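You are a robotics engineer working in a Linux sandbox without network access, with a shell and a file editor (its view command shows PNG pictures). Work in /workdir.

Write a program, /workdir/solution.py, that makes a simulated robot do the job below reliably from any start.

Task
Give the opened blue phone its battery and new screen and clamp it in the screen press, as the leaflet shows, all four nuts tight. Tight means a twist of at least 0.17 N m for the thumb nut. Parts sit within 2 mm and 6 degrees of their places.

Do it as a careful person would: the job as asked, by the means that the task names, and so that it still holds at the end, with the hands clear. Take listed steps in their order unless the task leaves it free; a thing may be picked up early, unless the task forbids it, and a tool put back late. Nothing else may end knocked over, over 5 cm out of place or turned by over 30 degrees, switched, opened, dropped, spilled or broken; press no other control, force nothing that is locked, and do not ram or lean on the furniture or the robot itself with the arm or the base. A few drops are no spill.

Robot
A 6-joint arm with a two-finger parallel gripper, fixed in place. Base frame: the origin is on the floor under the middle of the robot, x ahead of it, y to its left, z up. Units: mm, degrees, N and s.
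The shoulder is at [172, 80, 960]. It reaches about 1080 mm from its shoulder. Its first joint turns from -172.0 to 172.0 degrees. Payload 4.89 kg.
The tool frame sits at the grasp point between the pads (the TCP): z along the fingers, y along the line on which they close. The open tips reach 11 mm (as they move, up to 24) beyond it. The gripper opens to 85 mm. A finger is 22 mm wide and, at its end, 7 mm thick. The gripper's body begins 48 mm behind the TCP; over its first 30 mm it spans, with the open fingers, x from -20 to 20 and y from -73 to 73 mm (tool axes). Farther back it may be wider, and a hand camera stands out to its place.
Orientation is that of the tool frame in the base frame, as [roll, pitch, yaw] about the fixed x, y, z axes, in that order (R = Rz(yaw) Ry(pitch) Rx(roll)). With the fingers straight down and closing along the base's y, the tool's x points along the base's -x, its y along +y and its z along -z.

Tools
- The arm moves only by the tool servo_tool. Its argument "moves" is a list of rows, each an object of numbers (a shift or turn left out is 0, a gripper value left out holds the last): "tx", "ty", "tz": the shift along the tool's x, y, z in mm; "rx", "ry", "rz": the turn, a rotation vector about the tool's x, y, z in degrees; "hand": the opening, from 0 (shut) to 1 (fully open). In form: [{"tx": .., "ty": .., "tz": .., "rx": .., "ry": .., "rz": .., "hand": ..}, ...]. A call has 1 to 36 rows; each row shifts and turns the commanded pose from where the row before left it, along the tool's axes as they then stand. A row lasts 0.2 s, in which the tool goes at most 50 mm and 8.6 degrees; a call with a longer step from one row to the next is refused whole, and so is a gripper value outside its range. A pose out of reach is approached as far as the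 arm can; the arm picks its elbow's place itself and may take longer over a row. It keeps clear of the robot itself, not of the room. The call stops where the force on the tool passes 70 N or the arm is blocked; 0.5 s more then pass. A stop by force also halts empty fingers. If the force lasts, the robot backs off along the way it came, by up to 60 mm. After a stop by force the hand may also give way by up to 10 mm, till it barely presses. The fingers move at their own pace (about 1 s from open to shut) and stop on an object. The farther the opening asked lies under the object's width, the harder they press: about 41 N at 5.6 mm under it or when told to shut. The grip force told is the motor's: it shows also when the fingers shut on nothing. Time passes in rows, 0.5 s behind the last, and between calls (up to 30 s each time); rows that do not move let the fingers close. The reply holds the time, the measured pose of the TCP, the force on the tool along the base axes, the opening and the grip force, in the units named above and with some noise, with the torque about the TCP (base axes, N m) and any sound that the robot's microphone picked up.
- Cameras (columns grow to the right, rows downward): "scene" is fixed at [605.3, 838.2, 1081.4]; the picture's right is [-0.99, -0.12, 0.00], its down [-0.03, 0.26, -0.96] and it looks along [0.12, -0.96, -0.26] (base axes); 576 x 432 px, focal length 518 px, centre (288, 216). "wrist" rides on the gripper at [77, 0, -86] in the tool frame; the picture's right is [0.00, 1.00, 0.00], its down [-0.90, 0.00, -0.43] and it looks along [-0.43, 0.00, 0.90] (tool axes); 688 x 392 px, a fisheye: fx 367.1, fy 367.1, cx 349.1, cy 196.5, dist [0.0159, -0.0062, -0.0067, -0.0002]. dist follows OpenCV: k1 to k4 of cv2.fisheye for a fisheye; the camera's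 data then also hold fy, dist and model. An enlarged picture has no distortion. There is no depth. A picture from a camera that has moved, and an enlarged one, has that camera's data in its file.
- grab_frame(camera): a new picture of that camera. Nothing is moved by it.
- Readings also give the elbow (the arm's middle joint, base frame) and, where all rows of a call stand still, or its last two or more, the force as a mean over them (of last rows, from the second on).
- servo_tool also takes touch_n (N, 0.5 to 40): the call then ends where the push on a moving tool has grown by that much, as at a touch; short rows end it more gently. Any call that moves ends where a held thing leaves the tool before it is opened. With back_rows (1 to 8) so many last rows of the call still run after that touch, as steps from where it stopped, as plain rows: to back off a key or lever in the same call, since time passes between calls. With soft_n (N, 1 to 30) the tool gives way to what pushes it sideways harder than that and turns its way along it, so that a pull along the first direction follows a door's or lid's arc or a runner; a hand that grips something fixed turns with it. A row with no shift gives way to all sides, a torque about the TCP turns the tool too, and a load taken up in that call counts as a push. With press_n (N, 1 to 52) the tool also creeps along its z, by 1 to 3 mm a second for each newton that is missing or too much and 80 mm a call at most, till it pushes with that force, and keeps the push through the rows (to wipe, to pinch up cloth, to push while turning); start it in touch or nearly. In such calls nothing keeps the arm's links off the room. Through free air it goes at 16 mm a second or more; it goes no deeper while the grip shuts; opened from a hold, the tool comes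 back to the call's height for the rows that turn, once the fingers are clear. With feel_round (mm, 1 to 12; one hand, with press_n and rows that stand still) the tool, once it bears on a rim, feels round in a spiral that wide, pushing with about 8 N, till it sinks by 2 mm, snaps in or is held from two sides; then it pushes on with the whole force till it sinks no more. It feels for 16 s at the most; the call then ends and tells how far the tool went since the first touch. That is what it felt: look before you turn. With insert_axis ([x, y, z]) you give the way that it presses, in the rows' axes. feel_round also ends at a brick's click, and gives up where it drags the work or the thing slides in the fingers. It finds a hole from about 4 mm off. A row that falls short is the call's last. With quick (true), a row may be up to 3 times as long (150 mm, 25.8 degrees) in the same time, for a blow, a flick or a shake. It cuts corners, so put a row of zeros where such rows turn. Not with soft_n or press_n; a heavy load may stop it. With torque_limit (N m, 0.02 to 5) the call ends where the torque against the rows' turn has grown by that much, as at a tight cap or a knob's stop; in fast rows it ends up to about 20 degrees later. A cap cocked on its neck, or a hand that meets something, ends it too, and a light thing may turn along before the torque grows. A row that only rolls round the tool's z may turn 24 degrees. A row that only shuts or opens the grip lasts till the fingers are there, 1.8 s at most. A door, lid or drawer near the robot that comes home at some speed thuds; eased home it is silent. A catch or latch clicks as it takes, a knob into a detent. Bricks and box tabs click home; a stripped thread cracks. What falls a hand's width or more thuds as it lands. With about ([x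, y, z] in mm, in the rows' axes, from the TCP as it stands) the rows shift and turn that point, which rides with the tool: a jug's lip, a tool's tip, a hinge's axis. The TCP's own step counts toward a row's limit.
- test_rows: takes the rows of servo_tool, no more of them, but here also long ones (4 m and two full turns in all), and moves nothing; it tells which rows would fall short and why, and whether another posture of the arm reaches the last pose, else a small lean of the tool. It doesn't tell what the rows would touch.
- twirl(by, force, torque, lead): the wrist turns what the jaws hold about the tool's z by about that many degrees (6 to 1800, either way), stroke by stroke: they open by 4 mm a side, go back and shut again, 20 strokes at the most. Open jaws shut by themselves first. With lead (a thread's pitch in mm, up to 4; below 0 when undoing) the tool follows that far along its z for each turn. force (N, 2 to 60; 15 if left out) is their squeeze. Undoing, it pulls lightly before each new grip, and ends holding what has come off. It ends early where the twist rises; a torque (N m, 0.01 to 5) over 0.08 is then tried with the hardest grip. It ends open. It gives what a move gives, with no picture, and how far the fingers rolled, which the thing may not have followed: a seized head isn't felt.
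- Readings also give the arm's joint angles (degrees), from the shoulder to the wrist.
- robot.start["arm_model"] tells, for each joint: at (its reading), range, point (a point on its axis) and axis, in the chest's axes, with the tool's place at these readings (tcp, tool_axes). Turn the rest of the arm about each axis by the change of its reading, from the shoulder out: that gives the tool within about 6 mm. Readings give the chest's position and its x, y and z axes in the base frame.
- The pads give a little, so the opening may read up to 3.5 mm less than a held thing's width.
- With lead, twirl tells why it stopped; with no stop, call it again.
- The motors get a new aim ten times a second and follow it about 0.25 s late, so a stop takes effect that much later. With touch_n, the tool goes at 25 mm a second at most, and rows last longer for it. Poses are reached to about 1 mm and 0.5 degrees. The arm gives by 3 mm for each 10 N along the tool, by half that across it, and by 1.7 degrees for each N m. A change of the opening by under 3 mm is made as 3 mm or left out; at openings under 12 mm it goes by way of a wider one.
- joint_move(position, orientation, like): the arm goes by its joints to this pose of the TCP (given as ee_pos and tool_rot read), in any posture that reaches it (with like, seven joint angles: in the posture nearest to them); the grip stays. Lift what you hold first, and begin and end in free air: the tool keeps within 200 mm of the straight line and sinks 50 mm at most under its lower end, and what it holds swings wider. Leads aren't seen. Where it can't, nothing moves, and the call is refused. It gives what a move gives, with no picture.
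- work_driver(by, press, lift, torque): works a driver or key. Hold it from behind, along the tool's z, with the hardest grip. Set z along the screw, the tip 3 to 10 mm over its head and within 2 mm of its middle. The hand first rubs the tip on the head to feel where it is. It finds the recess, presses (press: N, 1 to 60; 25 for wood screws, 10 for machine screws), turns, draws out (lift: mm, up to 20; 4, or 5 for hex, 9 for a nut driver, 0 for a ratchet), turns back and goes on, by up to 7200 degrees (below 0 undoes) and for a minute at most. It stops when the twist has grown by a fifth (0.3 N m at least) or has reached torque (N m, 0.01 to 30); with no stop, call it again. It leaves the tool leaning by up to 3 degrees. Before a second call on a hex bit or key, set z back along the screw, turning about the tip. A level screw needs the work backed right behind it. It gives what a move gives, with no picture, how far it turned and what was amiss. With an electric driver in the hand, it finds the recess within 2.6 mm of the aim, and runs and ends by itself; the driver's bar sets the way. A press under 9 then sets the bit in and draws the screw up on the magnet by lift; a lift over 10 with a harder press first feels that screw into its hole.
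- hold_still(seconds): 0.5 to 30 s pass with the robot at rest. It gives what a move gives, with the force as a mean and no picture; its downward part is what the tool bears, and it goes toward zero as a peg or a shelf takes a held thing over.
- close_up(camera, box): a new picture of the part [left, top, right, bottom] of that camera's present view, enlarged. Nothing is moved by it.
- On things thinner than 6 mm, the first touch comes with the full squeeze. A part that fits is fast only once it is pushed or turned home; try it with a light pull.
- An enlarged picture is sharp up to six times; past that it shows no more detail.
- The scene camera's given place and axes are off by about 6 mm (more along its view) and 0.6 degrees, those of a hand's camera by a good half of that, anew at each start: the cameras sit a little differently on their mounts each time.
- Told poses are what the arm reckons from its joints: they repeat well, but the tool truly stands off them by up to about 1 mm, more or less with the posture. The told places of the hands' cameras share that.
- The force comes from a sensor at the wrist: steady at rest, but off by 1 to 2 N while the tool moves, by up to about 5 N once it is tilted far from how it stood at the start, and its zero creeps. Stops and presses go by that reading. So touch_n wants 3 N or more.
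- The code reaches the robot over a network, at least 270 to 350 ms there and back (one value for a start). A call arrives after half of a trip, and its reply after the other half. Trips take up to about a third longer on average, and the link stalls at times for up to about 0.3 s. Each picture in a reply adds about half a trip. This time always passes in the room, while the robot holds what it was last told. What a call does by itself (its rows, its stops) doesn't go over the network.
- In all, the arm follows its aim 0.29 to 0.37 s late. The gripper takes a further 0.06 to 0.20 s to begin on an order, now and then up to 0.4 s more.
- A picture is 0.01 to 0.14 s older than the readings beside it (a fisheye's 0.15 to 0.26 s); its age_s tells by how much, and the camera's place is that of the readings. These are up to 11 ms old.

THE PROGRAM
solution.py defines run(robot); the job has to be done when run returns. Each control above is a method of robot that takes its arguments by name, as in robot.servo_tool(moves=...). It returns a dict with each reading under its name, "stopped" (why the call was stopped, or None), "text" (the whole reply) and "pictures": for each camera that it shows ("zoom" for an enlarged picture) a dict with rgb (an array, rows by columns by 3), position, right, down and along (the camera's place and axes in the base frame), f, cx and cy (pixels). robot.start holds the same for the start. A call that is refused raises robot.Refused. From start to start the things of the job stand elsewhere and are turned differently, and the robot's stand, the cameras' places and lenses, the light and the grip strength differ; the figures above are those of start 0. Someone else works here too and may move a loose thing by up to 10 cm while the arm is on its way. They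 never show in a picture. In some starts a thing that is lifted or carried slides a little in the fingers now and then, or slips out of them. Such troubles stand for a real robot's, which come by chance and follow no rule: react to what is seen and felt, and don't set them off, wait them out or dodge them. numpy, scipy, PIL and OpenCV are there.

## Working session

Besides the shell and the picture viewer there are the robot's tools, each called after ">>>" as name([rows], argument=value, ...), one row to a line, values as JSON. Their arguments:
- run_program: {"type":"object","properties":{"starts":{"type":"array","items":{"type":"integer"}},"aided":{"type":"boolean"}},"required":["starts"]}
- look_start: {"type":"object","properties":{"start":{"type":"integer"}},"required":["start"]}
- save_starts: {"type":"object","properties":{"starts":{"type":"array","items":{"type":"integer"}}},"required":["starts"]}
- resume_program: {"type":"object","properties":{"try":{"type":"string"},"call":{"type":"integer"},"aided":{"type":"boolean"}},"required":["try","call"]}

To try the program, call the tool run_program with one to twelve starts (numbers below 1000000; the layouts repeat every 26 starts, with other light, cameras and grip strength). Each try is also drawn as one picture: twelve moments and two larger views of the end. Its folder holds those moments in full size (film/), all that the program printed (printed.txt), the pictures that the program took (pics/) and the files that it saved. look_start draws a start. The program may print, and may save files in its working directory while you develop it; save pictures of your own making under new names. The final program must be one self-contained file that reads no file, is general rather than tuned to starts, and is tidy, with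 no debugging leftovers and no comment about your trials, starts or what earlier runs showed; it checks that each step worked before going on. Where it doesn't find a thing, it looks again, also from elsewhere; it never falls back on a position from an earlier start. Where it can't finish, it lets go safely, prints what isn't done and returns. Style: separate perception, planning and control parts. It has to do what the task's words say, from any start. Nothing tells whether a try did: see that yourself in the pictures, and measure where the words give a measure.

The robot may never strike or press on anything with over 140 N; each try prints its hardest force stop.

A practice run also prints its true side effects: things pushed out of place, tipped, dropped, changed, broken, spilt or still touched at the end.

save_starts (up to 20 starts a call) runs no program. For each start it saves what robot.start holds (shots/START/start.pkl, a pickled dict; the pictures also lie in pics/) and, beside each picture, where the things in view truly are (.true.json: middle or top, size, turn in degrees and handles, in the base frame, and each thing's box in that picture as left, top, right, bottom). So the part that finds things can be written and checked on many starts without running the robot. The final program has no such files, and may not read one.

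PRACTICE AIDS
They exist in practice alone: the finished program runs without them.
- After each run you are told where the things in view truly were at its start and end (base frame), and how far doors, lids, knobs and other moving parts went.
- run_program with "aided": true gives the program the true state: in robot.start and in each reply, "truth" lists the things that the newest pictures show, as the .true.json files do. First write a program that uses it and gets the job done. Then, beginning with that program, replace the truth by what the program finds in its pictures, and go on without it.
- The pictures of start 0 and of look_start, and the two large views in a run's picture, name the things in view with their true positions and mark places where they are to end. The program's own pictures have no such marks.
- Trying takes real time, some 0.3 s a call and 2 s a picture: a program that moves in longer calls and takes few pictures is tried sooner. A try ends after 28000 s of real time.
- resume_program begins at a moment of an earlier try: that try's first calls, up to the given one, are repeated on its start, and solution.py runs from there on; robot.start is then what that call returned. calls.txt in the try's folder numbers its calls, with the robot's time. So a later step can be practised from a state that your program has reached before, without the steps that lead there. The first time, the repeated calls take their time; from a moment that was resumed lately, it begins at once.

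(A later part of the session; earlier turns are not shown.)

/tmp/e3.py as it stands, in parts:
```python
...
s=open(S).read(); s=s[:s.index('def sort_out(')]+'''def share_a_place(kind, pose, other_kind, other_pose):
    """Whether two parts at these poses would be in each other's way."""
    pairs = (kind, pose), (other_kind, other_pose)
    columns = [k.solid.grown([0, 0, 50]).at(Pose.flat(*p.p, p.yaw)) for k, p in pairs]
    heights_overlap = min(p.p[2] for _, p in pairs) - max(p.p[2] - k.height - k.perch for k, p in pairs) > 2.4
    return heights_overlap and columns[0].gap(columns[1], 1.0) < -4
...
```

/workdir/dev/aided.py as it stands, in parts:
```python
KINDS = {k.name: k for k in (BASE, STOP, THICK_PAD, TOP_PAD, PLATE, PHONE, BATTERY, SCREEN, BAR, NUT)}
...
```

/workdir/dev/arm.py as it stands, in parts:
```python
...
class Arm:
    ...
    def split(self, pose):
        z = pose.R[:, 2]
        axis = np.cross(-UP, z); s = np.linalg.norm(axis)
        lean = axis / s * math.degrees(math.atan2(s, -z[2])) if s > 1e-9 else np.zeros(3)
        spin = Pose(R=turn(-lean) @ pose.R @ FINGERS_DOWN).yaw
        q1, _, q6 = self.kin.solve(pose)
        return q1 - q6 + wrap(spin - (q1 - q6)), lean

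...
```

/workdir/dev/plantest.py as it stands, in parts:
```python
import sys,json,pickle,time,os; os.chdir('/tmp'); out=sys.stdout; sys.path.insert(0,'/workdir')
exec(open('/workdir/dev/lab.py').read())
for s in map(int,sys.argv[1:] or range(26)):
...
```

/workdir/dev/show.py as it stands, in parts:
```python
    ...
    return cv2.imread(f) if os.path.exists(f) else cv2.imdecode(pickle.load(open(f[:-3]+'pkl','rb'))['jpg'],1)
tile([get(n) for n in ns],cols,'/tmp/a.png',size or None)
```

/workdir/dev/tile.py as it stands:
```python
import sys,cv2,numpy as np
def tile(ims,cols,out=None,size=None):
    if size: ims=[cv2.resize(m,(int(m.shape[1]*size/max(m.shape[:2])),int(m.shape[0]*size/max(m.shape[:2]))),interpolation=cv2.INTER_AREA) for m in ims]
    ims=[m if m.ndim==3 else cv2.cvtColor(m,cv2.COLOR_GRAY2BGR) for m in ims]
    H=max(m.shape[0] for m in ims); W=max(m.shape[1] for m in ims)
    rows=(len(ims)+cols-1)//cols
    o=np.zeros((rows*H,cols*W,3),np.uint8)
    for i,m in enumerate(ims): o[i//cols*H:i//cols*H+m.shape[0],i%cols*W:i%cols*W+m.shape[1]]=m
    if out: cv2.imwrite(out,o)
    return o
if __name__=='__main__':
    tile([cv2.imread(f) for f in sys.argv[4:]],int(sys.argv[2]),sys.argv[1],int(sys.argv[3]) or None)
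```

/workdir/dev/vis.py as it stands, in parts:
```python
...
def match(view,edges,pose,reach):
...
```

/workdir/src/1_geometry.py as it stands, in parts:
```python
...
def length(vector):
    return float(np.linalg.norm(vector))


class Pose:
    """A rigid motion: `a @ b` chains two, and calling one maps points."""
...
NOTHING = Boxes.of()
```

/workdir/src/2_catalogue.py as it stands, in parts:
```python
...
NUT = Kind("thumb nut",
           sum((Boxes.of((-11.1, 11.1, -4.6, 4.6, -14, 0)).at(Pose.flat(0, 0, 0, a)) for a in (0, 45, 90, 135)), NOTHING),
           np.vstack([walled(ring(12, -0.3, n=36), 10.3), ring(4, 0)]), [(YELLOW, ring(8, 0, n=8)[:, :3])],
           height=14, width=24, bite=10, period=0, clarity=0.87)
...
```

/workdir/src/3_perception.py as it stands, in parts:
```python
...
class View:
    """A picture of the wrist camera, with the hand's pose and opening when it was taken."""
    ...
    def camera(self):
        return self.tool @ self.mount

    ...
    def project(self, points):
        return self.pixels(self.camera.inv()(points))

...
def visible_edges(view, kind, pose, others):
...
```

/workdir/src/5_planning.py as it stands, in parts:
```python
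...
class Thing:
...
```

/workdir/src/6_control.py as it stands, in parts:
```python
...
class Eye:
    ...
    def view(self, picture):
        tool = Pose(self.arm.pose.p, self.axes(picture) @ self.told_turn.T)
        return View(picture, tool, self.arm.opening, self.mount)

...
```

>>> run_program(starts=[0,1,2,3,4,5,6,7,8,9,10,11], aided=true)

```text
start 0: the program ran to its end; ended at 576 s after 246 calls; force stops 0; side effects: none; picture: runs/025_start0/film.png
truly, at the start (base frame, mm): press base middle [818.0, -50.0, 775.0], turned -95.0 degrees; end stop middle [840.0, -169.0, 757.0], turned 169.0 degrees; end stop middle [926.0, -177.0, 757.0], turned -101.0 degrees; thick pad middle [873.0, 68.0, 746.0], turned 86.0 degrees; top pad middle [683.0, 99.0, 746.0], turned -101.0 degrees; opened phone middle [907.0, 158.0, 746.0], turned -94.0 degrees; flat battery middle [682.0, 290.0, 756.0], turned -91.0 degrees; new screen middle [680.0, 204.0, 755.0], turned -91.0 degrees; press plate middle [889.0, 268.0, 746.0], turned -129.0 degrees; clamp bar middle [841.0, -306.0, 747.0], turned -65.0 degrees; clamp bar middle [907.0, -288.0, 747.0], turned 103.0 degrees; thumb nut middle [629.0, -313.0, 749.0], turned 128.0 degrees; thumb nut middle [731.0, -285.0, 749.0], turned 32.0 degrees; thumb nut middle [687.0, -125.0, 749.0], turned 155.0 degrees; thumb nut middle [749.0, -213.0, 749.0], turned -145.0 degrees; zoom lens middle [690.0, -554.0, 789.0], turned -90.0 degrees
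truly, at the end (base frame, mm): press base middle [818.0, -50.0, 775.0], turned -95.0 degrees; end stop middle [753.0, -45.0, 771.0], turned 85.0 degrees; end stop middle [883.0, -56.0, 771.0], turned -95.0 degrees; thick pad middle [818.0, -50.0, 760.0], turned 85.0 degrees; top pad middle [785.0, -18.0, 802.0], turned -110.0 degrees; opened phone middle [818.0, -50.0, 768.0], turned -95.0 degrees; flat battery middle [735.0, 137.0, 744.0], turned -101.0 degrees; new screen middle [757.0, 61.0, 749.0], turned -100.0 degrees; press plate middle [868.0, 63.0, 753.0], turned 46.0 degrees; clamp bar middle [836.0, -213.0, 747.0], turned -62.0 degrees; clamp bar middle [878.0, -130.0, 762.0], turned 121.0 degrees; thumb nut middle [799.0, -243.0, 754.0], turned 103.0 degrees; thumb nut middle [694.0, -351.0, 749.0], turned 38.0 degrees; thumb nut middle [753.0, -101.0, 763.0], turned 76.0 degrees; thumb nut middle [725.0, -234.0, 749.0], turned -146.0 degrees; parts board middle [681.0, 242.0, 748.0], turned -91.0 degrees

start 1: the program ran to its end; ended at 566 s after 235 calls; force stops 0; side effects: none; picture: runs/025_start1/film.png
truly, at the start (base frame, mm): press base middle [746.0, -206.0, 775.0], turned -83.0 degrees; end stop middle [728.0, -538.0, 757.0], turned -69.0 degrees; end stop middle [720.0, -359.0, 757.0], turned 74.0 degrees; thick pad middle [762.0, -80.0, 746.0], turned -87.0 degrees; top pad middle [560.0, -65.0, 746.0], turned -94.0 degrees; opened phone middle [755.0, 22.0, 746.0], turned -89.0 degrees; flat battery middle [590.0, 140.0, 756.0], turned -85.0 degrees; new screen middle [598.0, 55.0, 755.0], turned -85.0 degrees; press plate middle [802.0, 116.0, 746.0], turned -105.0 degrees; clamp bar middle [634.0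, -543.0, 747.0], turned 24.0 degrees; clamp bar middle [821.0, -444.0, 747.0], turned -168.0 degrees; thumb nut middle [660.0, -56.0, 749.0], turned 136.0 degrees; thumb nut middle [597.0, -415.0, 749.0], turned -61.0 degrees; thumb nut middle [550.0, -298.0, 749.0], turned -88.0 degrees; thumb nut middle [529.0, -351.0, 749.0], turned -53.0 degrees; air nozzle middle [730.0, 400.0, 930.0], turned -90.0 degrees
truly, at the end (base frame, mm): press base middle [746.0, -206.0, 775.0], turned -83.0 degrees; end stop middle [893.0, -320.0, 754.0], turned -108.0 degrees; end stop middle [679.0, -295.0, 764.0], turned 54.0 degrees; thick pad middle [761.0, -80.0, 746.0], turned -87.0 degrees; top pad middle [627.0, -109.0, 754.0], turned -154.0 degrees; opened phone middle [748.0, -111.0, 754.0], turned -85.0 degrees; flat battery middle [689.0, -90.0, 761.0], turned -83.0 degrees; new screen middle [660.0, -14.0, 743.0], turned -65.0 degrees; press plate middle [779.0, -47.0, 757.0], turned 173.0 degrees; clamp bar middle [673.0, -371.0, 747.0], turned -49.0 degrees; clamp bar middle [801.0, -224.0, 761.0], turned 115.0 degrees; thumb nut middle [663.0, -65.0, 749.0], turned 132.0 degrees; thumb nut middle [520.0, -433.0, 749.0], turned -60.0 degrees; thumb nut middle [637.0, -187.0, 749.0], turned -65.0 degrees; thumb nut middle [632.0, -245.0, 749.0], turned -115.0 degrees; leaflet middle [1005.0, -127.0, 875.0], turned -86.0 degrees

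start 2: the program ran to its end; ended at 674 s after 302 calls; force stops 0; side effects: none; picture: runs/025_start2/film.png
truly, at the start (base frame, mm): press base middle [783.0, -90.0, 775.0], turned -89.0 degrees; end stop middle [852.0, -385.0, 757.0], turned -170.0 degrees; end stop middle [1050.0, -275.0, 757.0], turned -102.0 degrees; thick pad middle [847.0, 59.0, 746.0], turned -97.0 degrees; top pad middle [617.0, -120.0, 746.0], turned -13.0 degrees; opened phone middle [826.0, 161.0, 746.0], turned -89.0 degrees; flat battery middle [644.0, 290.0, 756.0], turned -89.0 degrees; new screen middle [645.0, 204.0, 755.0], turned -89.0 degrees; press plate middle [857.0, 270.0, 746.0], turned 127.0 degrees; clamp bar middle [706.0, -264.0, 747.0], turned 80.0 degrees; clamp bar middle [954.0, -291.0, 747.0], turned 169.0 degrees; thumb nut middle [576.0, -217.0, 749.0], turned -24.0 degrees; thumb nut middle [864.0, -312.0, 749.0], turned 80.0 degrees; thumb nut middle [690.0, 91.0, 749.0], turned -93.0 degrees; thumb nut middle [811.0, -210.0, 749.0], turned -62.0 degrees
truly, at the end (base frame, mm):

start 3: the program ran to its end; ended at 582 s after 278 calls; force stops 0; side effects: none; picture: runs/025_start3/film.png
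truly, at the start (base frame, mm): press base middle [819.0, 96.0, 775.0], turned -78.0 degrees; end stop middle [640.0, 99.0, 757.0], turned -11.0 degrees; end stop middle [803.0, -185.0, 757.0], turned 115.0 degrees; thick pad middle [816.0, 223.0, 746.0], turned -90.0 degrees; top pad middle [629.0, 182.0, 746.0], turned -87.0 degrees; opened phone middle [815.0, 303.0, 746.0], turned 94.0 degrees; flat battery middle [653.0, 430.0, 756.0], turned -90.0 degrees; new screen middle [653.0, 344.0, 755.0], turned -90.0 degrees; press plate middle [827.0, 437.0, 746.0], turned 75.0 degrees; clamp bar middle [645.0, 29.0, 747.0], turned -26.0 degrees; clamp bar middle [886.0, -54.0, 747.0], turned -11.0 degrees; thumb nut middle [769.0, -72.0, 749.0], turned 129.0 degrees; thumb nut middle [899.0, -127.0, 749.0], turned 124.0 degrees; thumb nut middle [699.0, -99.0, 749.0], turned 143.0 degrees; thumb nut middle [910.0, -204.0, 749.0], turned -25.0 degrees; parts board middle [653.0, 382.0, 748.0], turned -90.0 degrees
truly, at the end (base frame, mm): press base middle [819.0, 96.0, 775.0], turned -78.0 degrees; end stop middle [756.0, 82.0, 771.0], turned 102.0 degrees; end stop middle [883.0, 109.0, 771.0], turned -78.0 degrees; thick pad middle [819.0, 96.0, 760.0], turned -78.0 degrees; top pad middle [820.0, 96.0, 777.0], turned -78.0 degrees; opened phone middle [820.0, 96.0, 768.0], turned -78.0 degrees; press plate middle [819.0, 96.0, 785.0], turned 102.0 degrees; clamp bar middle [851.0, 102.0, 794.0], turned -78.0 degrees; clamp bar middle [788.0, 90.0, 794.0], turned -78.0 degrees; thumb nut middle [773.0, -62.0, 749.0], turned 116.0 degrees; thumb nut middle [885.0, -61.0, 749.0], turned 88.0 degrees; thumb nut middle [814.0, 79.0, 801.0], turned 112.0 degrees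; thumb nut middle [869.0, 32.0, 752.0], turned -99.0 degrees; leaflet middle [1111.0, 26.0, 875.0], turned -94.0 degrees; parts board middle [653.0, 382.0, 748.0], turned -90.0 degrees; parts board middle [845.0, 535.0, 749.0], turned -90.0 degrees

start 4: the program ran to its end; ended at 2198 s after 725 calls; force stops 0; side effects: hg nozzle tipped; hg nozzle was pushed out of place; hg nozzle came off; hg nozzle was dropped, not set down; picture: runs/025_start4/film.png
truly, at the start (base frame, mm): press base middle [656.0, -58.0, 775.0], turned 80.0 degrees; end stop middle [820.0, -43.0, 757.0], turned 96.0 degrees; end stop middle [548.0, -192.0, 757.0], turned 78.0 degrees; thick pad middle [836.0, 71.0, 746.0], turned -94.0 degrees; top pad middle [573.0, 71.0, 746.0], turned -88.0 degrees; opened phone middle [840.0, 170.0, 746.0], turned 81.0 degrees; flat battery middle [625.0, 261.0, 756.0], turned -72.0 degrees; new screen middle [651.0, 179.0, 755.0], turned -72.0 degrees; press plate middle [927.0, 269.0, 746.0], turned 76.0 degrees; clamp bar middle [617.0, -257.0, 747.0], turned -113.0 degrees; clamp bar middle [540.0, -312.0, 747.0], turned 80.0 degrees; thumb nut middle [772.0, -174.0, 749.0], turned 154.0 degrees; thumb nut middle [782.0, -315.0, 749.0], turned 129.0 degrees; thumb nut middle [701.0, -266.0, 749.0], turned 8.0 degrees; thumb nut middle [508.0, -106.0, 749.0], turned -169.0 degrees; zoom lens middle [590.0, -554.0, 789.0], turned -90.0 degrees
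truly, at the end (base frame, mm): press base middle [656.0, -58.0, 775.0], turned 80.0 degrees; end stop middle [720.0, -69.0, 771.0], turned -100.0 degrees; end stop middle [685.0, -63.0, 768.0], turned -106.0 degrees; thick pad middle [732.0, 1.0, 757.0], turned -114.0 degrees; top pad middle [634.0, 26.0, 760.0], turned -76.0 degrees; opened phone middle [748.0, 74.0, 748.0], turned 70.0 degrees; flat battery middle [652.0, 26.0, 767.0], turned -149.0 degrees; new screen middle [653.0, 118.0, 747.0], turned -80.0 degrees; press plate middle [689.0, -17.0, 813.0], turned 79.0 degrees; clamp bar middle [618.0, -142.0, 756.0], turned -105.0 degrees; clamp bar middle [614.0, -194.0, 758.0], turned 114.0 degrees; thumb nut middle [761.0, -125.0, 749.0], turned -31.0 degrees; thumb nut middle [688.0, -176.0, 749.0], turned -72.0 degrees; thumb nut middle [700.0, -257.0, 749.0], turned 27.0 degrees; thumb nut middle [509.0, -107.0, 749.0], turned -163.0 degrees; parts board middle [640.0, 215.0, 748.0], turned -72.0 degrees

start 5: the program ran to its end; ended at 614 s after 248 calls; force stops 0; side effects: none; picture: runs/025_start5/film.png
truly, at the start (base frame, mm): press base middle [816.0, -100.0, 775.0], turned -91.0 degrees; end stop middle [622.0, -301.0, 757.0], turned 54.0 degrees; end stop middle [819.0, -435.0, 757.0], turned -16.0 degrees; thick pad middle [876.0, 21.0, 746.0], turned -83.0 degrees; top pad middle [627.0, -75.0, 746.0], turned -9.0 degrees; opened phone middle [835.0, 122.0, 746.0], turned -84.0 degrees; flat battery middle [640.0, 217.0, 756.0], turned -76.0 degrees; new screen middle [660.0, 134.0, 755.0], turned -76.0 degrees; press plate middle [903.0, 226.0, 746.0], turned -105.0 degrees; clamp bar middle [650.0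, -202.0, 747.0], turned -33.0 degrees; clamp bar middle [919.0, -415.0, 747.0], turned -65.0 degrees; thumb nut middle [825.0, -303.0, 749.0], turned -138.0 degrees; thumb nut middle [700.0, -272.0, 749.0], turned -35.0 degrees; thumb nut middle [820.0, -231.0, 749.0], turned 47.0 degrees; thumb nut middle [824.0, -360.0, 749.0], turned 148.0 degrees; parts board middle [651.0, 171.0, 748.0], turned -76.0 degrees
truly, at the end (base frame, mm): press base middle [816.0, -100.0, 775.0], turned -91.0 degrees; end stop middle [752.0, -99.0, 771.0], turned 89.0 degrees; end stop middle [881.0, -101.0, 771.0], turned -91.0 degrees; thick pad middle [849.0, -22.0, 787.0], turned -161.0 degrees; top pad middle [656.0, -79.0, 746.0], turned 5.0 degrees; opened phone middle [813.0, -17.0, 755.0], turned -92.0 degrees; flat battery middle [730.0, 42.0, 744.0], turned 137.0 degrees; new screen middle [777.0, -22.0, 752.0], turned -92.0 degrees; press plate middle [829.0, 35.0, 758.0], turned 100.0 degrees; clamp bar middle [709.0, -148.0, 747.0], turned -77.0 degrees; clamp bar middle [802.0, -143.0, 761.0], turned -89.0 degrees; thumb nut middle [835.0, -179.0, 754.0], turned 176.0 degrees; thumb nut middle [681.0, -247.0, 749.0], turned -84.0 degrees; thumb nut middle [820.0, -232.0, 749.0], turned 47.0 degrees; thumb nut middle [823.0, -197.0, 754.0], turned 121.0 degrees; leaflet middle [1109.0, -92.0, 875.0], turned -100.0 degrees

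start 6: the program ran to its end; ended at 491 s after 201 calls; force stops 0; side effects: none; picture: runs/025_start6/film.png
truly, at the start (base frame, mm): press base middle [851.0, -138.0, 775.0], turned 89.0 degrees; end stop middle [820.0, -363.0, 757.0], turned -95.0 degrees; end stop middle [906.0, -278.0, 757.0], turned -72.0 degrees; thick pad middle [959.0, -10.0, 746.0], turned 117.0 degrees; top pad middle [803.0, 12.0, 746.0], turned -80.0 degrees; opened phone middle [960.0, 104.0, 746.0], turned -78.0 degrees; flat battery middle [747.0, 212.0, 756.0], turned -82.0 degrees; new screen middle [760.0, 127.0, 755.0], turned -82.0 degrees; press plate middle [934.0, 223.0, 746.0], turned 127.0 degrees; clamp bar middle [986.0, -217.0, 747.0], turned 87.0 degrees; clamp bar middle [1017.0, -434.0, 747.0], turned 71.0 degrees; thumb nut middle [883.0, -348.0, 749.0], turned -73.0 degrees; thumb nut middle [693.0, -207.0, 749.0], turned 69.0 degrees; thumb nut middle [731.0, -366.0, 749.0], turned 68.0 degrees; thumb nut middle [883.0, -424.0, 749.0], turned -141.0 degrees
truly, at the end (base frame, mm): press base middle [851.0, -138.0, 775.0], turned 89.0 degrees; end stop middle [803.0, -191.0, 771.0], turned 3.0 degrees; end stop middle [952.0, -215.0, 767.0], turned -49.0 degrees; thick pad middle [959.0, -10.0, 746.0], turned 117.0 degrees; top pad middle [803.0, 12.0, 746.0], turned -80.0 degrees; opened phone middle [873.0, -48.0, 759.0], turned 130.0 degrees; flat battery middle [782.0, -6.0, 752.0], turned 124.0 degrees; new screen middle [788.0, -51.0, 756.0], turned 107.0 degrees; press plate middle [889.0, 22.0, 758.0], turned 106.0 degrees; clamp bar middle [987.0, -217.0, 747.0], turned 88.0 degrees; clamp bar middle [1017.0,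 -434.0, 747.0], turned 71.0 degrees; thumb nut middle [884.0, -403.0, 749.0], turned -71.0 degrees; thumb nut middle [723.0, -214.0, 749.0], turned 47.0 degrees; thumb nut middle [806.0, -212.0, 754.0], turned 179.0 degrees; thumb nut middle [919.0, -351.0, 749.0], turned 53.0 degrees; leaflet middle [1184.0, -95.0, 875.0], turned -90.0 degrees

start 7: the program ran to its end; ended at 666 s after 299 calls; force stops 0; side effects: none; picture: runs/025_start7/film.png
truly, at the start (base frame, mm): press base middle [552.0, -548.0, 775.0], turned -136.0 degrees; end stop middle [663.0, -640.0, 757.0], turned 176.0 degrees; end stop middle [375.0, -839.0, 757.0], turned -47.0 degrees; thick pad middle [674.0, -497.0, 746.0], turned -145.0 degrees; top pad middle [547.0, -378.0, 746.0], turned -134.0 degrees; opened phone middle [765.0, -436.0, 746.0], turned -136.0 degrees; flat battery middle [683.0, -226.0, 756.0], turned -119.0 degrees; new screen middle [642.0, -301.0, 755.0], turned -119.0 degrees; press plate middle [848.0, -372.0, 746.0], turned -150.0 degrees; clamp bar middle [396.0, -443.0, 747.0], turned 7.0 degrees; clamp bar middle [306.0, -557.0, 747.0], turned -145.0 degrees; thumb nut middle [402.0, -642.0, 749.0], turned 162.0 degrees; thumb nut middle [551.0, -707.0, 749.0], turned -101.0 degrees; thumb nut middle [358.0, -716.0, 749.0], turned -80.0 degrees; thumb nut middle [467.0, -684.0, 749.0], turned 34.0 degrees
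truly, at the end (base frame, mm): press base middle [552.0, -548.0, 775.0], turned -136.0 degrees; end stop middle [507.0, -502.0, 771.0], turned 44.0 degrees; end stop middle [598.0, -595.0, 771.0], turned -136.0 degrees; thick pad middle [552.0, -548.0, 760.0], turned -135.0 degrees; top pad middle [553.0, -548.0, 777.0], turned -136.0 degrees; opened phone middle [552.0, -548.0, 768.0], turned -136.0 degrees; new screen middle [552.0, -548.0, 772.0], turned -136.0 degrees; press plate middle [707.0, -455.0, 746.0], turned 132.0 degrees; clamp bar middle [424.0, -466.0, 750.0], turned -26.0 degrees; clamp bar middle [478.0, -548.0, 773.0], turned 10.0 degrees; thumb nut middle [433.0, -613.0, 749.0], turned 113.0 degrees; thumb nut middle [526.0, -638.0, 749.0], turned -179.0 degrees; thumb nut middle [415.0, -670.0, 754.0], turned -135.0 degrees; thumb nut middle [467.0, -684.0, 749.0], turned 16.0 degrees; lens arm middle [232.0, -908.0, 753.0], turned -135.0 degrees; zoom lens middle [96.0, -809.0, 789.0], turned -135.0 degrees

start 8: the program ran to its end; ended at 740 s after 335 calls; force stops 0; side effects: none; picture: runs/025_start8/film.png
truly, at the start (base frame, mm): press base middle [876.0, -162.0, 775.0], turned -95.0 degrees; end stop middle [698.0, -254.0, 757.0], turned 147.0 degrees; end stop middle [713.0, -383.0, 757.0], turned -106.0 degrees; thick pad middle [966.0, -33.0, 746.0], turned 102.0 degrees; top pad middle [696.0, -32.0, 746.0], turned -95.0 degrees; opened phone middle [930.0, 63.0, 746.0], turned -90.0 degrees; flat battery middle [753.0, 160.0, 756.0], turned -85.0 degrees; new screen middle [759.0, 74.0, 755.0], turned -85.0 degrees; press plate middle [968.0, 142.0, 746.0], turned -88.0 degrees; clamp bar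 middle [873.0, -314.0, 747.0], turned -102.0 degrees; clamp bar middle [960.0, -360.0, 747.0], turned 68.0 degrees; thumb nut middle [797.0, -496.0, 748.0], turned -173.0 degrees; thumb nut middle [781.0, -268.0, 749.0], turned -131.0 degrees; thumb nut middle [714.0, -179.0, 749.0], turned 40.0 degrees; thumb nut middle [883.0, -406.0, 749.0], turned -91.0 degrees; parts board middle [756.0, 112.0, 748.0], turned -85.0 degrees
truly, at the end (base frame, mm): press base middle [876.0, -162.0, 775.0], turned -95.0 degrees; end stop middle [811.0, -157.0, 771.0], turned 85.0 degrees; end stop middle [941.0, -168.0, 771.0], turned -95.0 degrees; thick pad middle [877.0, -163.0, 760.0], turned 85.0 degrees; top pad middle [876.0, -163.0, 777.0], turned -95.0 degrees; opened phone middle [876.0, -163.0, 768.0], turned -95.0 degrees; press plate middle [876.0, -162.0, 785.0], turned -95.0 degrees; clamp bar middle [874.0, -312.0, 747.0], turned -100.0 degrees; clamp bar middle [960.0, -360.0, 747.0], turned 68.0 degrees; thumb nut middle [824.0, -304.0, 749.0], turned 123.0 degrees; thumb nut middle [806.0, -241.0, 749.0], turned 171.0 degrees; thumb nut middle [714.0, -179.0, 749.0], turned 54.0 degrees; thumb nut middle [882.0, -358.0, 754.0], turned -101.0 degrees; lens arm middle [906.0, -628.0, 753.0], turned -90.0 degrees; leaflet middle [1182.0, -148.0, 875.0], turned -84.0 degrees; zoom lens middle [740.0, -654.0, 789.0], turned -90.0 degrees

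start 9: the program ran to its end; ended at 682 s after 310 calls; force stops 0; side effects: none; picture: runs/025_start9/film.png
truly, at the start (base frame, mm): press base middle [853.0, -94.0, 775.0], turned 3.0 degrees; end stop middle [856.0, -346.0, 757.0], turned -40.0 degrees; end stop middle [976.0, -229.0, 757.0], turned 47.0 degrees; thick pad middle [882.0, 69.0, 746.0], turned -86.0 degrees; top pad middle [665.0, -117.0, 746.0], turned 4.0 degrees; opened phone middle [869.0, 158.0, 746.0], turned -96.0 degrees; flat battery middle [683.0, 162.0, 756.0], turned -86.0 degrees; new screen middle [689.0, 76.0, 755.0], turned -86.0 degrees; press plate middle [945.0, 271.0, 746.0], turned -180.0 degrees; clamp bar middle [659.0, -352.0, 747.0], turned 14.0 degrees; clamp bar middle [759.0, -362.0, 747.0], turned 72.0 degrees; thumb nut middle [795.0, -238.0, 749.0], turned -112.0 degrees; thumb nut middle [658.0, -223.0, 749.0], turned -175.0 degrees; thumb nut middle [972.0, -111.0, 749.0], turned -141.0 degrees; thumb nut middle [939.0, -310.0, 749.0], turned 27.0 degrees; parts board middle [687.0, 114.0, 748.0], turned -86.0 degrees
truly, at the end (base frame, mm): press base middle [853.0, -94.0, 775.0], turned 3.0 degrees; end stop middle [857.0, -159.0, 771.0], turned -177.0 degrees; end stop middle [850.0, -30.0, 771.0], turned 3.0 degrees; thick pad middle [854.0, -95.0, 760.0], turned -177.0 degrees; top pad middle [853.0, -94.0, 777.0], turned 3.0 degrees; opened phone middle [854.0, -94.0, 768.0], turned 4.0 degrees; press plate middle [854.0, -94.0, 785.0], turned 3.0 degrees; clamp bar middle [808.0, -242.0, 750.0], turned -25.0 degrees; clamp bar middle [837.0, -215.0, 758.0], turned 0.0 degrees; thumb nut middle [823.0, -205.0, 750.0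], turned -115.0 degrees; thumb nut middle [767.0, -106.0, 749.0], turned -161.0 degrees; thumb nut middle [967.0, -172.0, 749.0], turned -138.0 degrees; thumb nut middle [900.0, -234.0, 749.0], turned 21.0 degrees; parts board middle [687.0, 114.0, 748.0], turned -86.0 degrees; leaflet middle [1154.0, 47.0, 875.0], turned -89.0 degrees

start 10: the program ran to its end; ended at 1061 s after 424 calls; force stops 0; side effects: sp nut2 on the floor; picture: runs/025_start10/film.png
truly, at the start (base frame, mm): press base middle [865.0, -84.0, 775.0], turned -81.0 degrees; end stop middle [647.0, -225.0, 757.0], turned 46.0 degrees; end stop middle [944.0, -326.0, 757.0], turned 50.0 degrees; thick pad middle [886.0, 52.0, 746.0], turned 92.0 degrees; top pad middle [666.0, 55.0, 746.0], turned -63.0 degrees; opened phone middle [913.0, 155.0, 746.0], turned -86.0 degrees; flat battery middle [709.0, 294.0, 756.0], turned -101.0 degrees; new screen middle [693.0, 210.0, 755.0], turned -101.0 degrees; press plate middle [933.0, 272.0, 746.0], turned -118.0 degrees; clamp bar middle [762.0, -244.0, 747.0], turned 164.0 degrees; clamp bar middle [790.0, -334.0, 747.0], turned 6.0 degrees; thumb nut middle [798.0, 122.0, 749.0], turned -105.0 degrees; thumb nut middle [790.0, 65.0, 749.0], turned 2.0 degrees; thumb nut middle [665.0, -76.0, 749.0], turned -151.0 degrees; thumb nut middle [960.0, -195.0, 749.0], turned 55.0 degrees; parts board middle [700.0, 247.0, 748.0], turned -101.0 degrees
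truly, at the end (base frame, mm): press base middle [865.0, -84.0, 775.0], turned -81.0 degrees; end stop middle [802.0, -95.0, 771.0], turned 100.0 degrees; end stop middle [930.0, -73.0, 771.0], turned -80.0 degrees; thick pad middle [866.0, -84.0, 760.0], turned 99.0 degrees; top pad middle [780.0, -27.0, 758.0], turned 124.0 degrees; opened phone middle [866.0, -84.0, 768.0], turned -80.0 degrees; flat battery middle [856.0, -86.0, 768.0], turned -81.0 degrees; new screen middle [862.0, 16.0, 743.0], turned 94.0 degrees; press plate middle [898.0, 44.0, 754.0], turned 138.0 degrees; clamp bar middle [872.0, -161.0, 763.0], turned 123.0 degrees; clamp bar middle [793.0, -184.0, 747.0], turned -41.0 degrees; thumb nut middle [877.0, 71.0, 749.0], turned 83.0 degrees; thumb nut middle [794.0, 57.0, 749.0], turned 4.0 degrees; thumb nut middle [952.0, -188.0, 749.0], turned 71.0 degrees; parts board middle [700.0, 247.0, 748.0], turned -101.0 degrees; leaflet middle [1146.0, -127.0, 875.0], turned -103.0 degrees

start 11: the program ran to its end; ended at 451 s after 192 calls; force stops 0; side effects: none; picture: runs/025_start11/film.png
truly, at the start (base frame, mm): press base middle [838.0, -201.0, 775.0], turned -90.0 degrees; end stop middle [1033.0, -382.0, 757.0], turned 89.0 degrees; end stop middle [818.0, -394.0, 757.0], turned -7.0 degrees; thick pad middle [978.0, -88.0, 746.0], turned -89.0 degrees; top pad middle [781.0, -80.0, 746.0], turned -91.0 degrees; opened phone middle [938.0, 9.0, 746.0], turned 82.0 degrees; flat battery middle [733.0, 111.0, 756.0], turned -76.0 degrees; new screen middle [753.0, 28.0, 755.0], turned -76.0 degrees; press plate middle [996.0, 96.0, 746.0], turned 89.0 degrees; clamp bar middle [797.0, -528.0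, 747.0], turned 98.0 degrees; clamp bar middle [703.0, -339.0, 747.0], turned -82.0 degrees; thumb nut middle [926.0, -324.0, 749.0], turned -51.0 degrees; thumb nut middle [736.0, -447.0, 749.0], turned 127.0 degrees; thumb nut middle [778.0, -319.0, 749.0], turned -42.0 degrees; thumb nut middle [1034.0, -206.0, 749.0], turned -77.0 degrees
truly, at the end (base frame, mm): press base middle [838.0, -201.0, 775.0], turned -90.0 degrees; end stop middle [1033.0, -382.0, 757.0], turned 89.0 degrees; end stop middle [774.0, -285.0, 754.0], turned 12.0 degrees; thick pad middle [956.0, -67.0, 746.0], turned -89.0 degrees; top pad middle [781.0, -80.0, 746.0], turned -91.0 degrees; opened phone middle [858.0, -125.0, 778.0], turned -21.0 degrees; flat battery middle [808.0, -127.0, 752.0], turned -91.0 degrees; new screen middle [791.0, -77.0, 751.0], turned -83.0 degrees; press plate middle [809.0, -26.0, 753.0], turned -75.0 degrees; clamp bar middle [766.0, -308.0, 763.0], turned 115.0 degrees; clamp bar middle [722.0, -318.0, 750.0], turned -63.0 degrees; thumb nut middle [919.0, -316.0, 749.0], turned -47.0 degrees; thumb nut middle [767.0, -316.0, 774.0], turned 75.0 degrees; thumb nut middle [778.0, -320.0, 749.0], turned -43.0 degrees; thumb nut middle [1034.0, -206.0, 749.0], turned -77.0 degrees; parts board middle [742.0, 67.0, 748.0], turned -76.0 degrees
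```

```bash
cd /workdir; grep -vE "force on the tool| see |free |gripped" runs/025_start4/log.txt | cut -c1-200 | head -70
```

```text
[3s] base 0.79 <652.71 -59.66 759.27 r 0.0 0.0 yaw 79.71>
[31s] calibrated <655.84 -58.03 756.60 r 0.0 0.0 yaw 79.92> 0.87 [ 75.36   1.18 -83.56]
[38s] touch [ 0.26  0.13 -0.3 ] [0.1 0.4 0.8]
[40s] touched -0.31
[40s] calibrated <655.86 -58.02 756.29 r 0.0 0.0 yaw 79.95> 0.87 [ 75.38   1.13 -83.28]
[56s] stock [('clamp bar', 1.06, array([ 618., -258.,  752.])), ('new screen', 1.04, array([651., 179., 757.])), ('thick pad', 1.04, array([837.,  71., 750.])), ('thumb nut', 0.99, array([ 782., -314.
[56s] assemble 6
[85s] plan fit end stop (-89.99999999999999, array([0., 0., 0.])) [0.   0.   8.19] 8 0
[104s]   ! stopped in row 28: the held thing left the tool; the commanded pose is now the measured one
[104s] TROUBLE Trouble('the part slipped out of the fingers')
[125s] stock [('clamp bar', 1.06, array([ 618., -257.,  752.])), ('new screen', 1.05, array([652., 179., 757.])), ('thick pad', 1.03, array([836.,  72., 750.])), ('clamp bar', 1.01, array([ 541., -313
[152s] searched [(0.99, <816.53 -43.73 770.64 r 0.0 0.0 yaw 5.70>), (0.99, <815.96 -43.97 771.14 r 1.1 -1.3 yaw 6.29>), (0.99, <815.79 -44.04 771.38 r 1.4 -1.3 yaw 6.47>), (0.65, <695.60 -63.08 773.25
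[152s] stock [('clamp bar', 1.06, array([ 618., -257.,  752.])), ('new screen', 1.05, array([652., 179., 757.])), ('thick pad', 1.03, array([836.,  72., 750.])), ('clamp bar', 1.01, array([ 541., -313
[161s] searched [(0.95, <816.83 -43.56 770.67 r 0.0 0.0 yaw 5.82>), (0.94, <816.07 -43.80 771.20 r 1.2 -1.5 yaw 6.58>), (0.73, <692.69 -65.54 781.87 r -10.0 1.9 yaw 163.76>), (0.93, <814.81 -44.04 772
[161s] plan fit end stop (89.99999999999999, array([0., 0., 0.])) [0.   0.   8.19] 8 0
[176s] met 16.62
[176s] TROUBLE Trouble('the fingers met something beside the end stop')
[198s] stock [('clamp bar', 1.06, array([ 618., -257.,  752.])), ('thick pad', 1.06, array([836.,  72., 750.])), ('new screen', 1.03, array([651., 179., 757.])), ('clamp bar', 1.01, array([ 541., -313
[224s] searched [(0.94, <816.90 -43.29 770.96 r 0.0 0.0 yaw 5.75>), (0.94, <816.12 -43.37 771.46 r 0.2 -1.7 yaw 5.80>), (0.6, <679.50 -61.47 781.33 r 0.0 0.0 yaw -16.09>), (0.54, <679.38 -61.26 781.85
[224s] stock [('clamp bar', 1.06, array([ 618., -257.,  752.])), ('thick pad', 1.06, array([836.,  72., 750.])), ('new screen', 1.03, array([651., 179., 757.])), ('clamp bar', 1.01, array([ 541., -313
[230s] searched [(0.93, <816.15 -43.75 771.61 r 1.7 -1.9 yaw 7.18>), (0.93, <816.08 -43.73 771.68 r 1.5 -1.9 yaw 7.03>), (0.57, <674.41 -59.97 781.11 r 0.0 0.0 yaw -16.38>), (0.5, <669.94 -53.71 827.1
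[230s] stock [('clamp bar', 1.06, array([ 618., -257.,  752.])), ('thick pad', 1.06, array([836.,  72., 750.])), ('new screen', 1.03, array([651., 179., 757.])), ('clamp bar', 1.01, array([ 541., -313
[257s] stock [('clamp bar', 1.06, array([ 618., -257.,  752.])), ('thick pad', 1.06, array([836.,  72., 750.])), ('clamp bar', 1.03, array([ 542., -311.,  752.])), ('new screen', 1.03, array([651., 17
[292s] searched [(0.94, <816.18 -43.80 771.31 r 1.2 -1.6 yaw 6.52>), (0.94, <816.10 -43.82 771.40 r 1.3 -1.6 yaw 6.57>), (0.6, <679.41 -61.68 781.33 r 0.0 0.0 yaw -16.15>), (0.55, <679.05 -61.72 781.6
[292s] plan fit end stop (89.99999999999999, array([0., 0., 0.])) [0.   0.   8.19] 8 0
[304s] TROUBLE Trouble('the end stop is no longer under the hand')
[327s] stock [('thick pad', 1.05, array([836.,  72., 750.])), ('clamp bar', 1.05, array([ 618., -257.,  752.])), ('new screen', 1.04, array([651., 178., 757.])), ('clamp bar', 1.0, array([ 541., -313.
[355s] searched [(0.94, <816.32 -43.42 771.02 r 0.2 -1.6 yaw 5.85>), (0.94, <816.19 -43.43 771.18 r 0.3 -1.6 yaw 5.88>), (0.62, <679.47 -61.57 781.09 r 0.0 0.0 yaw -16.05>), (0.56, <679.43 -61.59 781.
[355s] stock [('thick pad', 1.05, array([836.,  72., 750.])), ('clamp bar', 1.05, array([ 618., -257.,  752.])), ('new screen', 1.04, array([651., 178., 757.])), ('clamp bar', 1.0, array([ 541., -313.
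[361s] searched [(0.91, <815.79 -43.99 771.92 r 2.4 -1.9 yaw 7.76>), (0.91, <815.80 -43.90 771.90 r 2.0 -1.9 yaw 7.42>), (0.59, <674.00 -60.00 781.86 r 0.0 0.0 yaw -16.71>), (0.55, <678.45 -61.43 782.
[361s] stock [('thick pad', 1.05, array([836.,  72., 750.])), ('clamp bar', 1.05, array([ 618., -257.,  752.])), ('new screen', 1.04, array([651., 178., 757.])), ('clamp bar', 1.0, array([ 541., -313.
[388s] stock [('thick pad', 1.06, array([837.,  73., 750.])), ('clamp bar', 1.05, array([ 618., -257.,  752.])), ('new screen', 1.04, array([651., 178., 757.])), ('clamp bar', 1.04, array([ 542., -312
[424s] searched [(0.94, <817.03 -43.36 770.79 r 0.0 0.0 yaw 5.63>), (0.94, <816.23 -43.43 771.30 r 0.3 -1.7 yaw 5.81>), (0.56, <679.13 -61.18 782.14 r -1.7 1.7 yaw -16.65>), (0.84, <812.11 -44.37 775.
[424s] TROUBLE Trouble('the end stop is not where it was')
[447s] stock [('thick pad', 1.06, array([836.,  72., 750.])), ('clamp bar', 1.06, array([ 618., -257.,  752.])), ('new screen', 1.05, array([651., 178., 757.])), ('clamp bar', 1.02, array([ 541., -313
[474s] searched [(0.93, <815.96 -43.78 771.39 r 0.5 -1.7 yaw 6.01>), (0.93, <815.88 -43.80 771.48 r 0.6 -1.8 yaw 6.09>), (0.6, <679.12 -61.77 781.51 r 0.0 0.0 yaw -16.02>), (0.55, <678.75 -61.78 781.8
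[474s] stock [('thick pad', 1.06, array([836.,  72., 750.])), ('clamp bar', 1.06, array([ 618., -257.,  752.])), ('new screen', 1.05, array([651., 178., 757.])), ('clamp bar', 1.02, array([ 541., -313
[481s] searched [(0.92, <817.24 -43.39 770.79 r 0.0 0.0 yaw 5.62>), (0.92, <816.15 -43.67 771.50 r 1.2 -1.9 yaw 6.65>), (0.8, <808.27 -45.01 779.26 r -0.6 -3.6 yaw 5.08>), (0.56, <679.19 -61.45 781.63
[481s] stock [('thick pad', 1.06, array([836.,  72., 750.])), ('clamp bar', 1.06, array([ 618., -257.,  752.])), ('new screen', 1.05, array([651., 178., 757.])), ('clamp bar', 1.02, array([ 541., -313
[508s] stock [('thick pad', 1.06, array([836.,  72., 750.])), ('clamp bar', 1.06, array([ 618., -257.,  752.])), ('new screen', 1.05, array([651., 178., 757.])), ('clamp bar', 1.04, array([ 541., -312
[543s] searched [(0.95, <815.76 -43.73 771.55 r 0.8 -1.7 yaw 6.24>), (0.95, <815.78 -43.72 771.52 r 0.8 -1.7 yaw 6.22>), (0.61, <679.29 -61.64 781.25 r 0.0 0.0 yaw -16.08>), (0.55, <679.39 -61.74 780.
[543s] TROUBLE Trouble('the end stop is not where it was')
[566s] stock [('clamp bar', 1.06, array([ 618., -257.,  752.])), ('thick pad', 1.04, array([836.,  72., 750.])), ('new screen', 1.03, array([651., 179., 757.])), ('clamp bar', 1.01, array([ 541., -313
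[594s] searched [(0.94, <816.14 -43.80 771.23 r 1.0 -1.6 yaw 6.46>), (0.94, <816.12 -43.80 771.25 r 1.0 -1.6 yaw 6.45>), (0.63, <679.41 -61.68 781.11 r 0.0 0.0 yaw -16.09>), (0.63, <679.57 -61.68 780.
[594s] stock [('clamp bar', 1.06, array([ 618., -257.,  752.])), ('thick pad', 1.04, array([836.,  72., 750.])), ('new screen', 1.03, array([651., 179., 757.])), ('clamp bar', 1.01, array([ 541., -313
[601s] searched [(0.93, <816.14 -43.62 771.61 r 0.9 -1.9 yaw 6.34>), (0.93, <815.92 -43.67 771.83 r 1.0 -1.9 yaw 6.51>), (0.58, <674.13 -60.00 781.68 r 0.0 0.0 yaw -16.31>), (0.82, <809.05 -42.78 778.
[601s] stock [('clamp bar', 1.06, array([ 618., -257.,  752.])), ('thick pad', 1.04, array([836.,  72., 750.])), ('new screen', 1.03, array([651., 179., 757.])), ('clamp bar', 1.01, array([ 541., -313
[628s] stock [('clamp bar', 1.06, array([ 618., -257.,  752.])), ('thick pad', 1.06, array([836.,  72., 750.])), ('clamp bar', 1.04, array([ 542., -312.,  752.])), ('new screen', 1.03, array([651., 17
[660s] searched [(0.93, <816.40 -43.78 771.23 r 1.3 -1.8 yaw 6.68>), (0.93, <816.39 -43.77 771.24 r 1.2 -1.8 yaw 6.62>), (0.55, <678.72 -61.39 782.24 r 1.5 8.8 yaw -15.99>), (0.86, <810.31 -43.11 777.
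[660s] TROUBLE Trouble('the end stop is not where it was')
[684s] stock [('clamp bar', 1.06, array([ 618., -257.,  752.])), ('thick pad', 1.04, array([836.,  72., 750.])), ('new screen', 1.02, array([651., 179., 757.])), ('clamp bar', 1.01, array([ 541., -313
[710s] searched [(0.94, <816.96 -43.48 770.62 r 0.0 0.0 yaw 5.75>), (0.94, <816.14 -43.72 771.20 r 1.1 -1.6 yaw 6.47>), (0.61, <679.27 -61.62 781.42 r 0.0 0.0 yaw -16.07>), (0.56, <678.81 -61.55 781.8
[710s] stock [('clamp bar', 1.06, array([ 618., -257.,  752.])), ('thick pad', 1.04, array([836.,  72., 750.])), ('new screen', 1.02, array([651., 179., 757.])), ('clamp bar', 1.01, array([ 541., -313
[716s] searched [(0.91, <816.32 -43.44 771.47 r 0.7 -1.8 yaw 6.22>), (0.92, <816.04 -43.60 771.75 r 1.3 -1.9 yaw 6.83>), (0.58, <674.22 -59.96 781.55 r 0.0 0.0 yaw -16.24>), (0.82, <809.69 -44.66 778.
[716s] stock [('clamp bar', 1.06, array([ 618., -257.,  752.])), ('thick pad', 1.04, array([836.,  72., 750.])), ('new screen', 1.02, array([651., 179., 757.])), ('clamp bar', 1.01, array([ 541., -313
[742s] stock [('thick pad', 1.06, array([836.,  72., 750.])), ('clamp bar', 1.06, array([ 618., -257.,  752.])), ('clamp bar', 1.04, array([ 542., -312.,  752.])), ('new screen', 1.02, array([651., 17
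[776s] searched [(0.96, <817.17 -43.43 770.23 r 0.0 0.0 yaw 5.70>), (0.95, <816.48 -43.70 770.76 r 1.3 -1.6 yaw 6.53>), (0.62, <679.28 -61.61 781.49 r 0.0 0.0 yaw -16.17>), (0.94, <814.93 -43.86 772.6
[776s] TROUBLE Trouble('the end stop is not where it was')
[800s] stock [('clamp bar', 1.05, array([ 618., -257.,  752.])), ('new screen', 1.04, array([652., 179., 757.])), ('thick pad', 1.03, array([836.,  72., 750.])), ('clamp bar', 1.02, array([ 541., -313
[826s] searched [(0.97, <817.38 -43.27 769.97 r 0.0 0.0 yaw 5.80>), (0.95, <816.78 -43.44 770.39 r 0.8 -1.6 yaw 6.31>), (0.56, <679.09 -61.37 782.24 r -0.6 0.6 yaw -16.36>), (0.56, <679.20 -61.47 781.
[826s] stock [('clamp bar', 1.05, array([ 618., -257.,  752.])), ('new screen', 1.04, array([652., 179., 757.])), ('thick pad', 1.03, array([836.,  72., 750.])), ('clamp bar', 1.02, array([ 541., -313
[832s] searched [(0.92, <816.62 -43.37 771.17 r 0.1 -1.8 yaw 5.69>), (0.91, <815.96 -43.86 771.86 r 2.4 -1.9 yaw 7.79>), (0.57, <674.09 -59.87 781.57 r 0.0 0.0 yaw -16.34>), (0.81, <808.56 -42.24 778.
[832s] stock [('clamp bar', 1.05, array([ 618., -257.,  752.])), ('new screen', 1.04, array([652., 179., 757.])), ('thick pad', 1.03, array([836.,  72., 750.])), ('clamp bar', 1.02, array([ 541., -313
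[859s] stock [('thick pad', 1.07, array([836.,  72., 750.])), ('clamp bar', 1.05, array([ 618., -257.,  752.])), ('new screen', 1.04, array([652., 179., 757.])), ('clamp bar', 1.03, array([ 542., -312
[891s] plan fit end stop (-89.99999999999999, array([0., 0., 0.])) [0.   0.   8.19] 8 0
[919s] down <0.49 -0.15 0.09 r 0.0 0.1 yaw -0.04> [-1.3  0.3  4.5]
[925s] placed end stop <0.07 -0.31 -0.32 r -0.0 0.1 yaw 0.38> 0.92
[931s]   ! heard: pop, pop, thud
[934s] searched [(0.41, <747.04 553.35 770.31 r 2.9 20.2 yaw 69.77>), (0.39, <753.30 551.21 784.08 r 18.1 -7.1 yaw 72.44>), (0.35, <733.99 535.70 824.48 r 0.0 0.0 yaw 94.75>), (0.35, <742.85 546.00 81
[934s] TROUBLE Trouble('the end stop is not where it was')
```

```bash
cd /workdir && grep -h DROP runs/025_*/log.txt | sed -E 's/^\[[0-9]+s\] DROP [0-9]+ //' | python -c "
import sys,re,collections
D=collections.defaultdict(list)
for l in sys.stdin:
    m=re.match(r'([a-z ]+) \[(.*?)\] (.*)',l); k=m[1]; s=[float(x) for x in m[2].split()]; t=eval(m[3])
    D[k].append((t['tilt'],round(((t['centre'][0]-s[0])**2+(t['centre'][1]-s[1])**2)**.5)) if t else None)
for k,v in D.items(): print(k,len(v),v)
"
```

```text
clamp bar 19 [(0, 57), (16, 56), (180, 19), (180, 19), (180, 60), (19, 53), (90, 86), (176, 86), (0, 11), (180, 41), (10, 32), (10, 24), (0, 55), (0, 48), (30, 30), (90, 17), (0, 12), (90, 97), (15, 72)]
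press plate 9 [(173, 124), (9, 32), (12, 34), (11, 115), (0, 20), (0, 53), (30, 66), (14, 51), (0, 33)]
flat battery 6 [(0, 61), (10, 39), (28, 48), (18, 54), (180, 161), (1, 67)]
thumb nut 40 [(0, 10), (0, 52), (0, 80), (0, 32), (0, 40), (180, 58), (180, 64), (0, 16), (0, 130), (0, 32), (0, 16), (4, 39), (0, 2), (180, 11), (180, 33), (0, 36), (0, 44), (39, 5), (90, 45), (0, 37), (180, 32), (180, 22), (0, 36), (90, 46), (90, 74), (90, 42), (0, 91), (90, 31), (180, 26), (0, 11), (0, 14), (0, 15), (90, 25), (0, 12), (90, 36), (0, 51), (0, 14), (0, 56), (0, 47), (0, 30)]
top pad 6 [(44, 45), (7, 16), (11, 54), (53, 38), (18, 41), (0, 30)]
new screen 6 [(6, 40), (20, 68), (0, 50), (6, 58), (64, 46), (20, 42)]
opened phone 5 [(15, 38), (45, 14), (3, 45), (59, 68), (5, 23)]
end stop 5 [(80, 42), (90, 106), (119, 38), (90, 75), (180, 41)]
thick pad 2 [(17, 40), (50, 6)]
```

View /workdir/runs/025_start4/film.png

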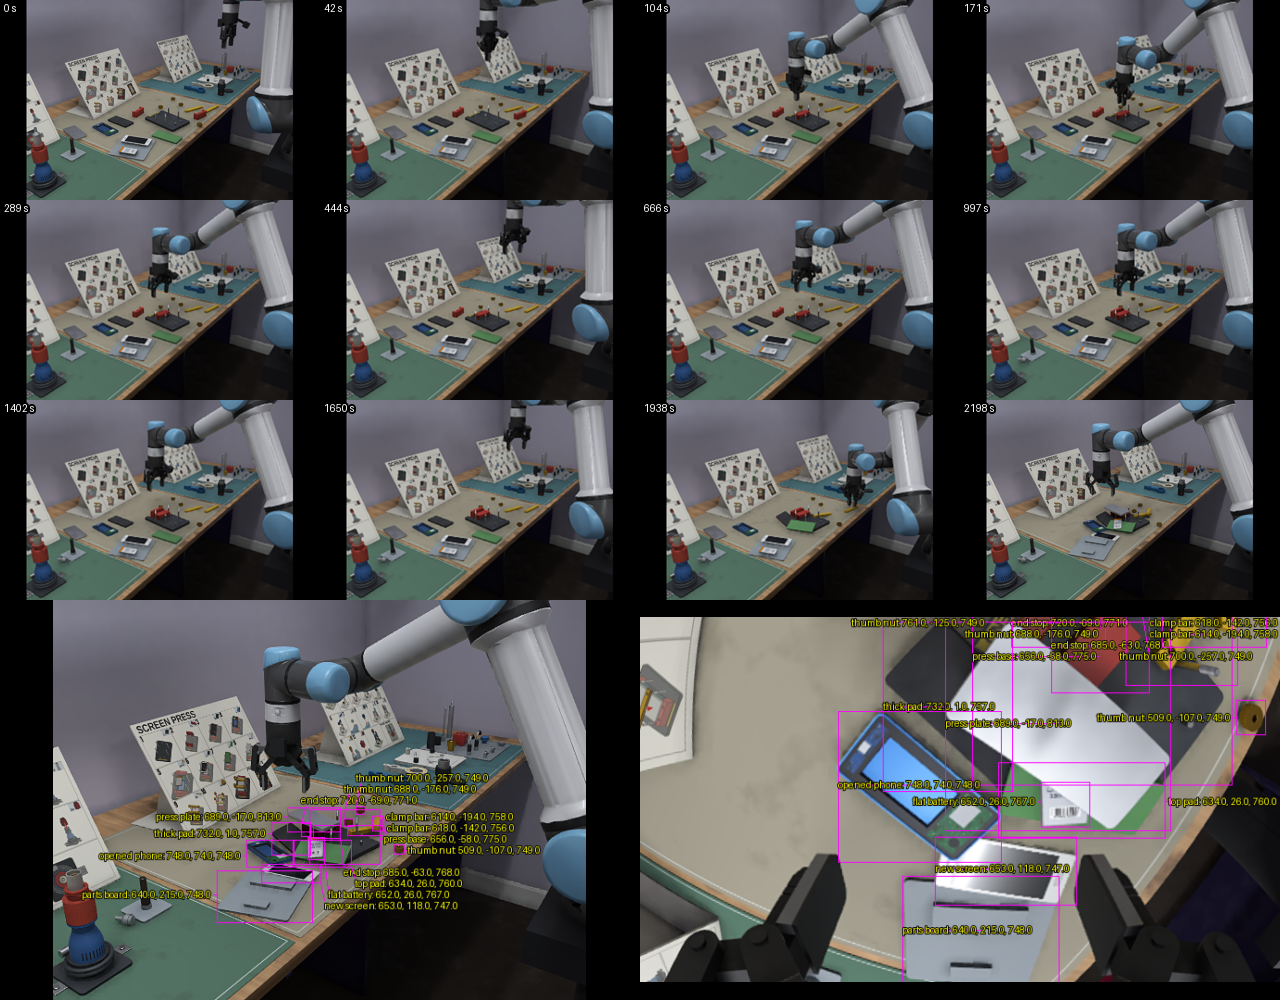

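```bash
cd /workdir && cat >> dev/lab.py <<'E'
def load_drop(f):
    d=pickle.load(open(f,'rb')); d['name']=f.split('start')[-1].replace('/drop',':')[:-4]
    d['views']=[View(dict(rgb=cv2.imdecode(v['jpg'],1)[:,:,::-1],f=v['f'],cx=v['cx'],cy=v['cy'],dist=v['dist']),Pose(*v['tool']),v['opening'],Pose(*v['mount'])) for v in d['views']]
    d['k']=KINDS[d['kind']]; d['things']=[Thing(KINDS[n],Pose(p,R),f) for n,p,R,f in d['things']]
    seen=[]
    for t in d['truth']:
        if t['name']==d['kind'] and not any(t['centre']==u['centre'] for u in seen): seen.append(t)
    d['true']=sorted(seen,key=lambda t:length(np.array(t['centre'][:2])-d['spot'][:2]))
    return d
DROPS=sorted(glob.glob('/workdir/runs/025_start*/drop*.pkl'))
def crop(view,point,half,items=(),size=260):
    u=view.project(np.array([point],float))[0]; s=view.f/length(view.camera.p-point)*half; k=size/(2*s)
    c=cv2.warpAffine(view.rgb[:,:,::-1].copy(),np.array([[k,0,size/2-k*u[0]],[0,k,size/2-k*u[1]]]),(size,size),flags=cv2.INTER_CUBIC)
    for kind,p,col in items:
        for w in view.project(p(visible_edges(view,kind,p,NOTHING)[:,:3])): cv2.circle(c,tuple(np.rint(((w-u)*k+size/2)*16).astype(int)),12,col,-1,cv2.LINE_AA,4)
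    return c
E
cat > /tmp/t.py <<'E'
exec(open('/workdir/dev/lab.py').read())
ims=[]
for f in DROPS:
    d=load_drop(f); t=d['true'][0]
    if (d['k'] is NUT and t['tilt']>30 and len(ims)<99) :
        for v in d['views']:
            c=crop(v,t['centre'],22,size=170); cv2.putText(c,f"{d['name']} {t['tilt']}",(2,12),0,.4,(0,0,255),1); ims.append(c)
tile(ims,9,'/tmp/a.png',None)
print(t)
E
python /tmp/t.py
```

```text
{'name': 'thumb nut', 'centre': [767.0, -106.0, 749.0], 'size': [24.0, 24.0, 14.0], 'yaw': -161.0, 'tilt': 0, 'foot_top_z': [742.0, 756.0]}
```

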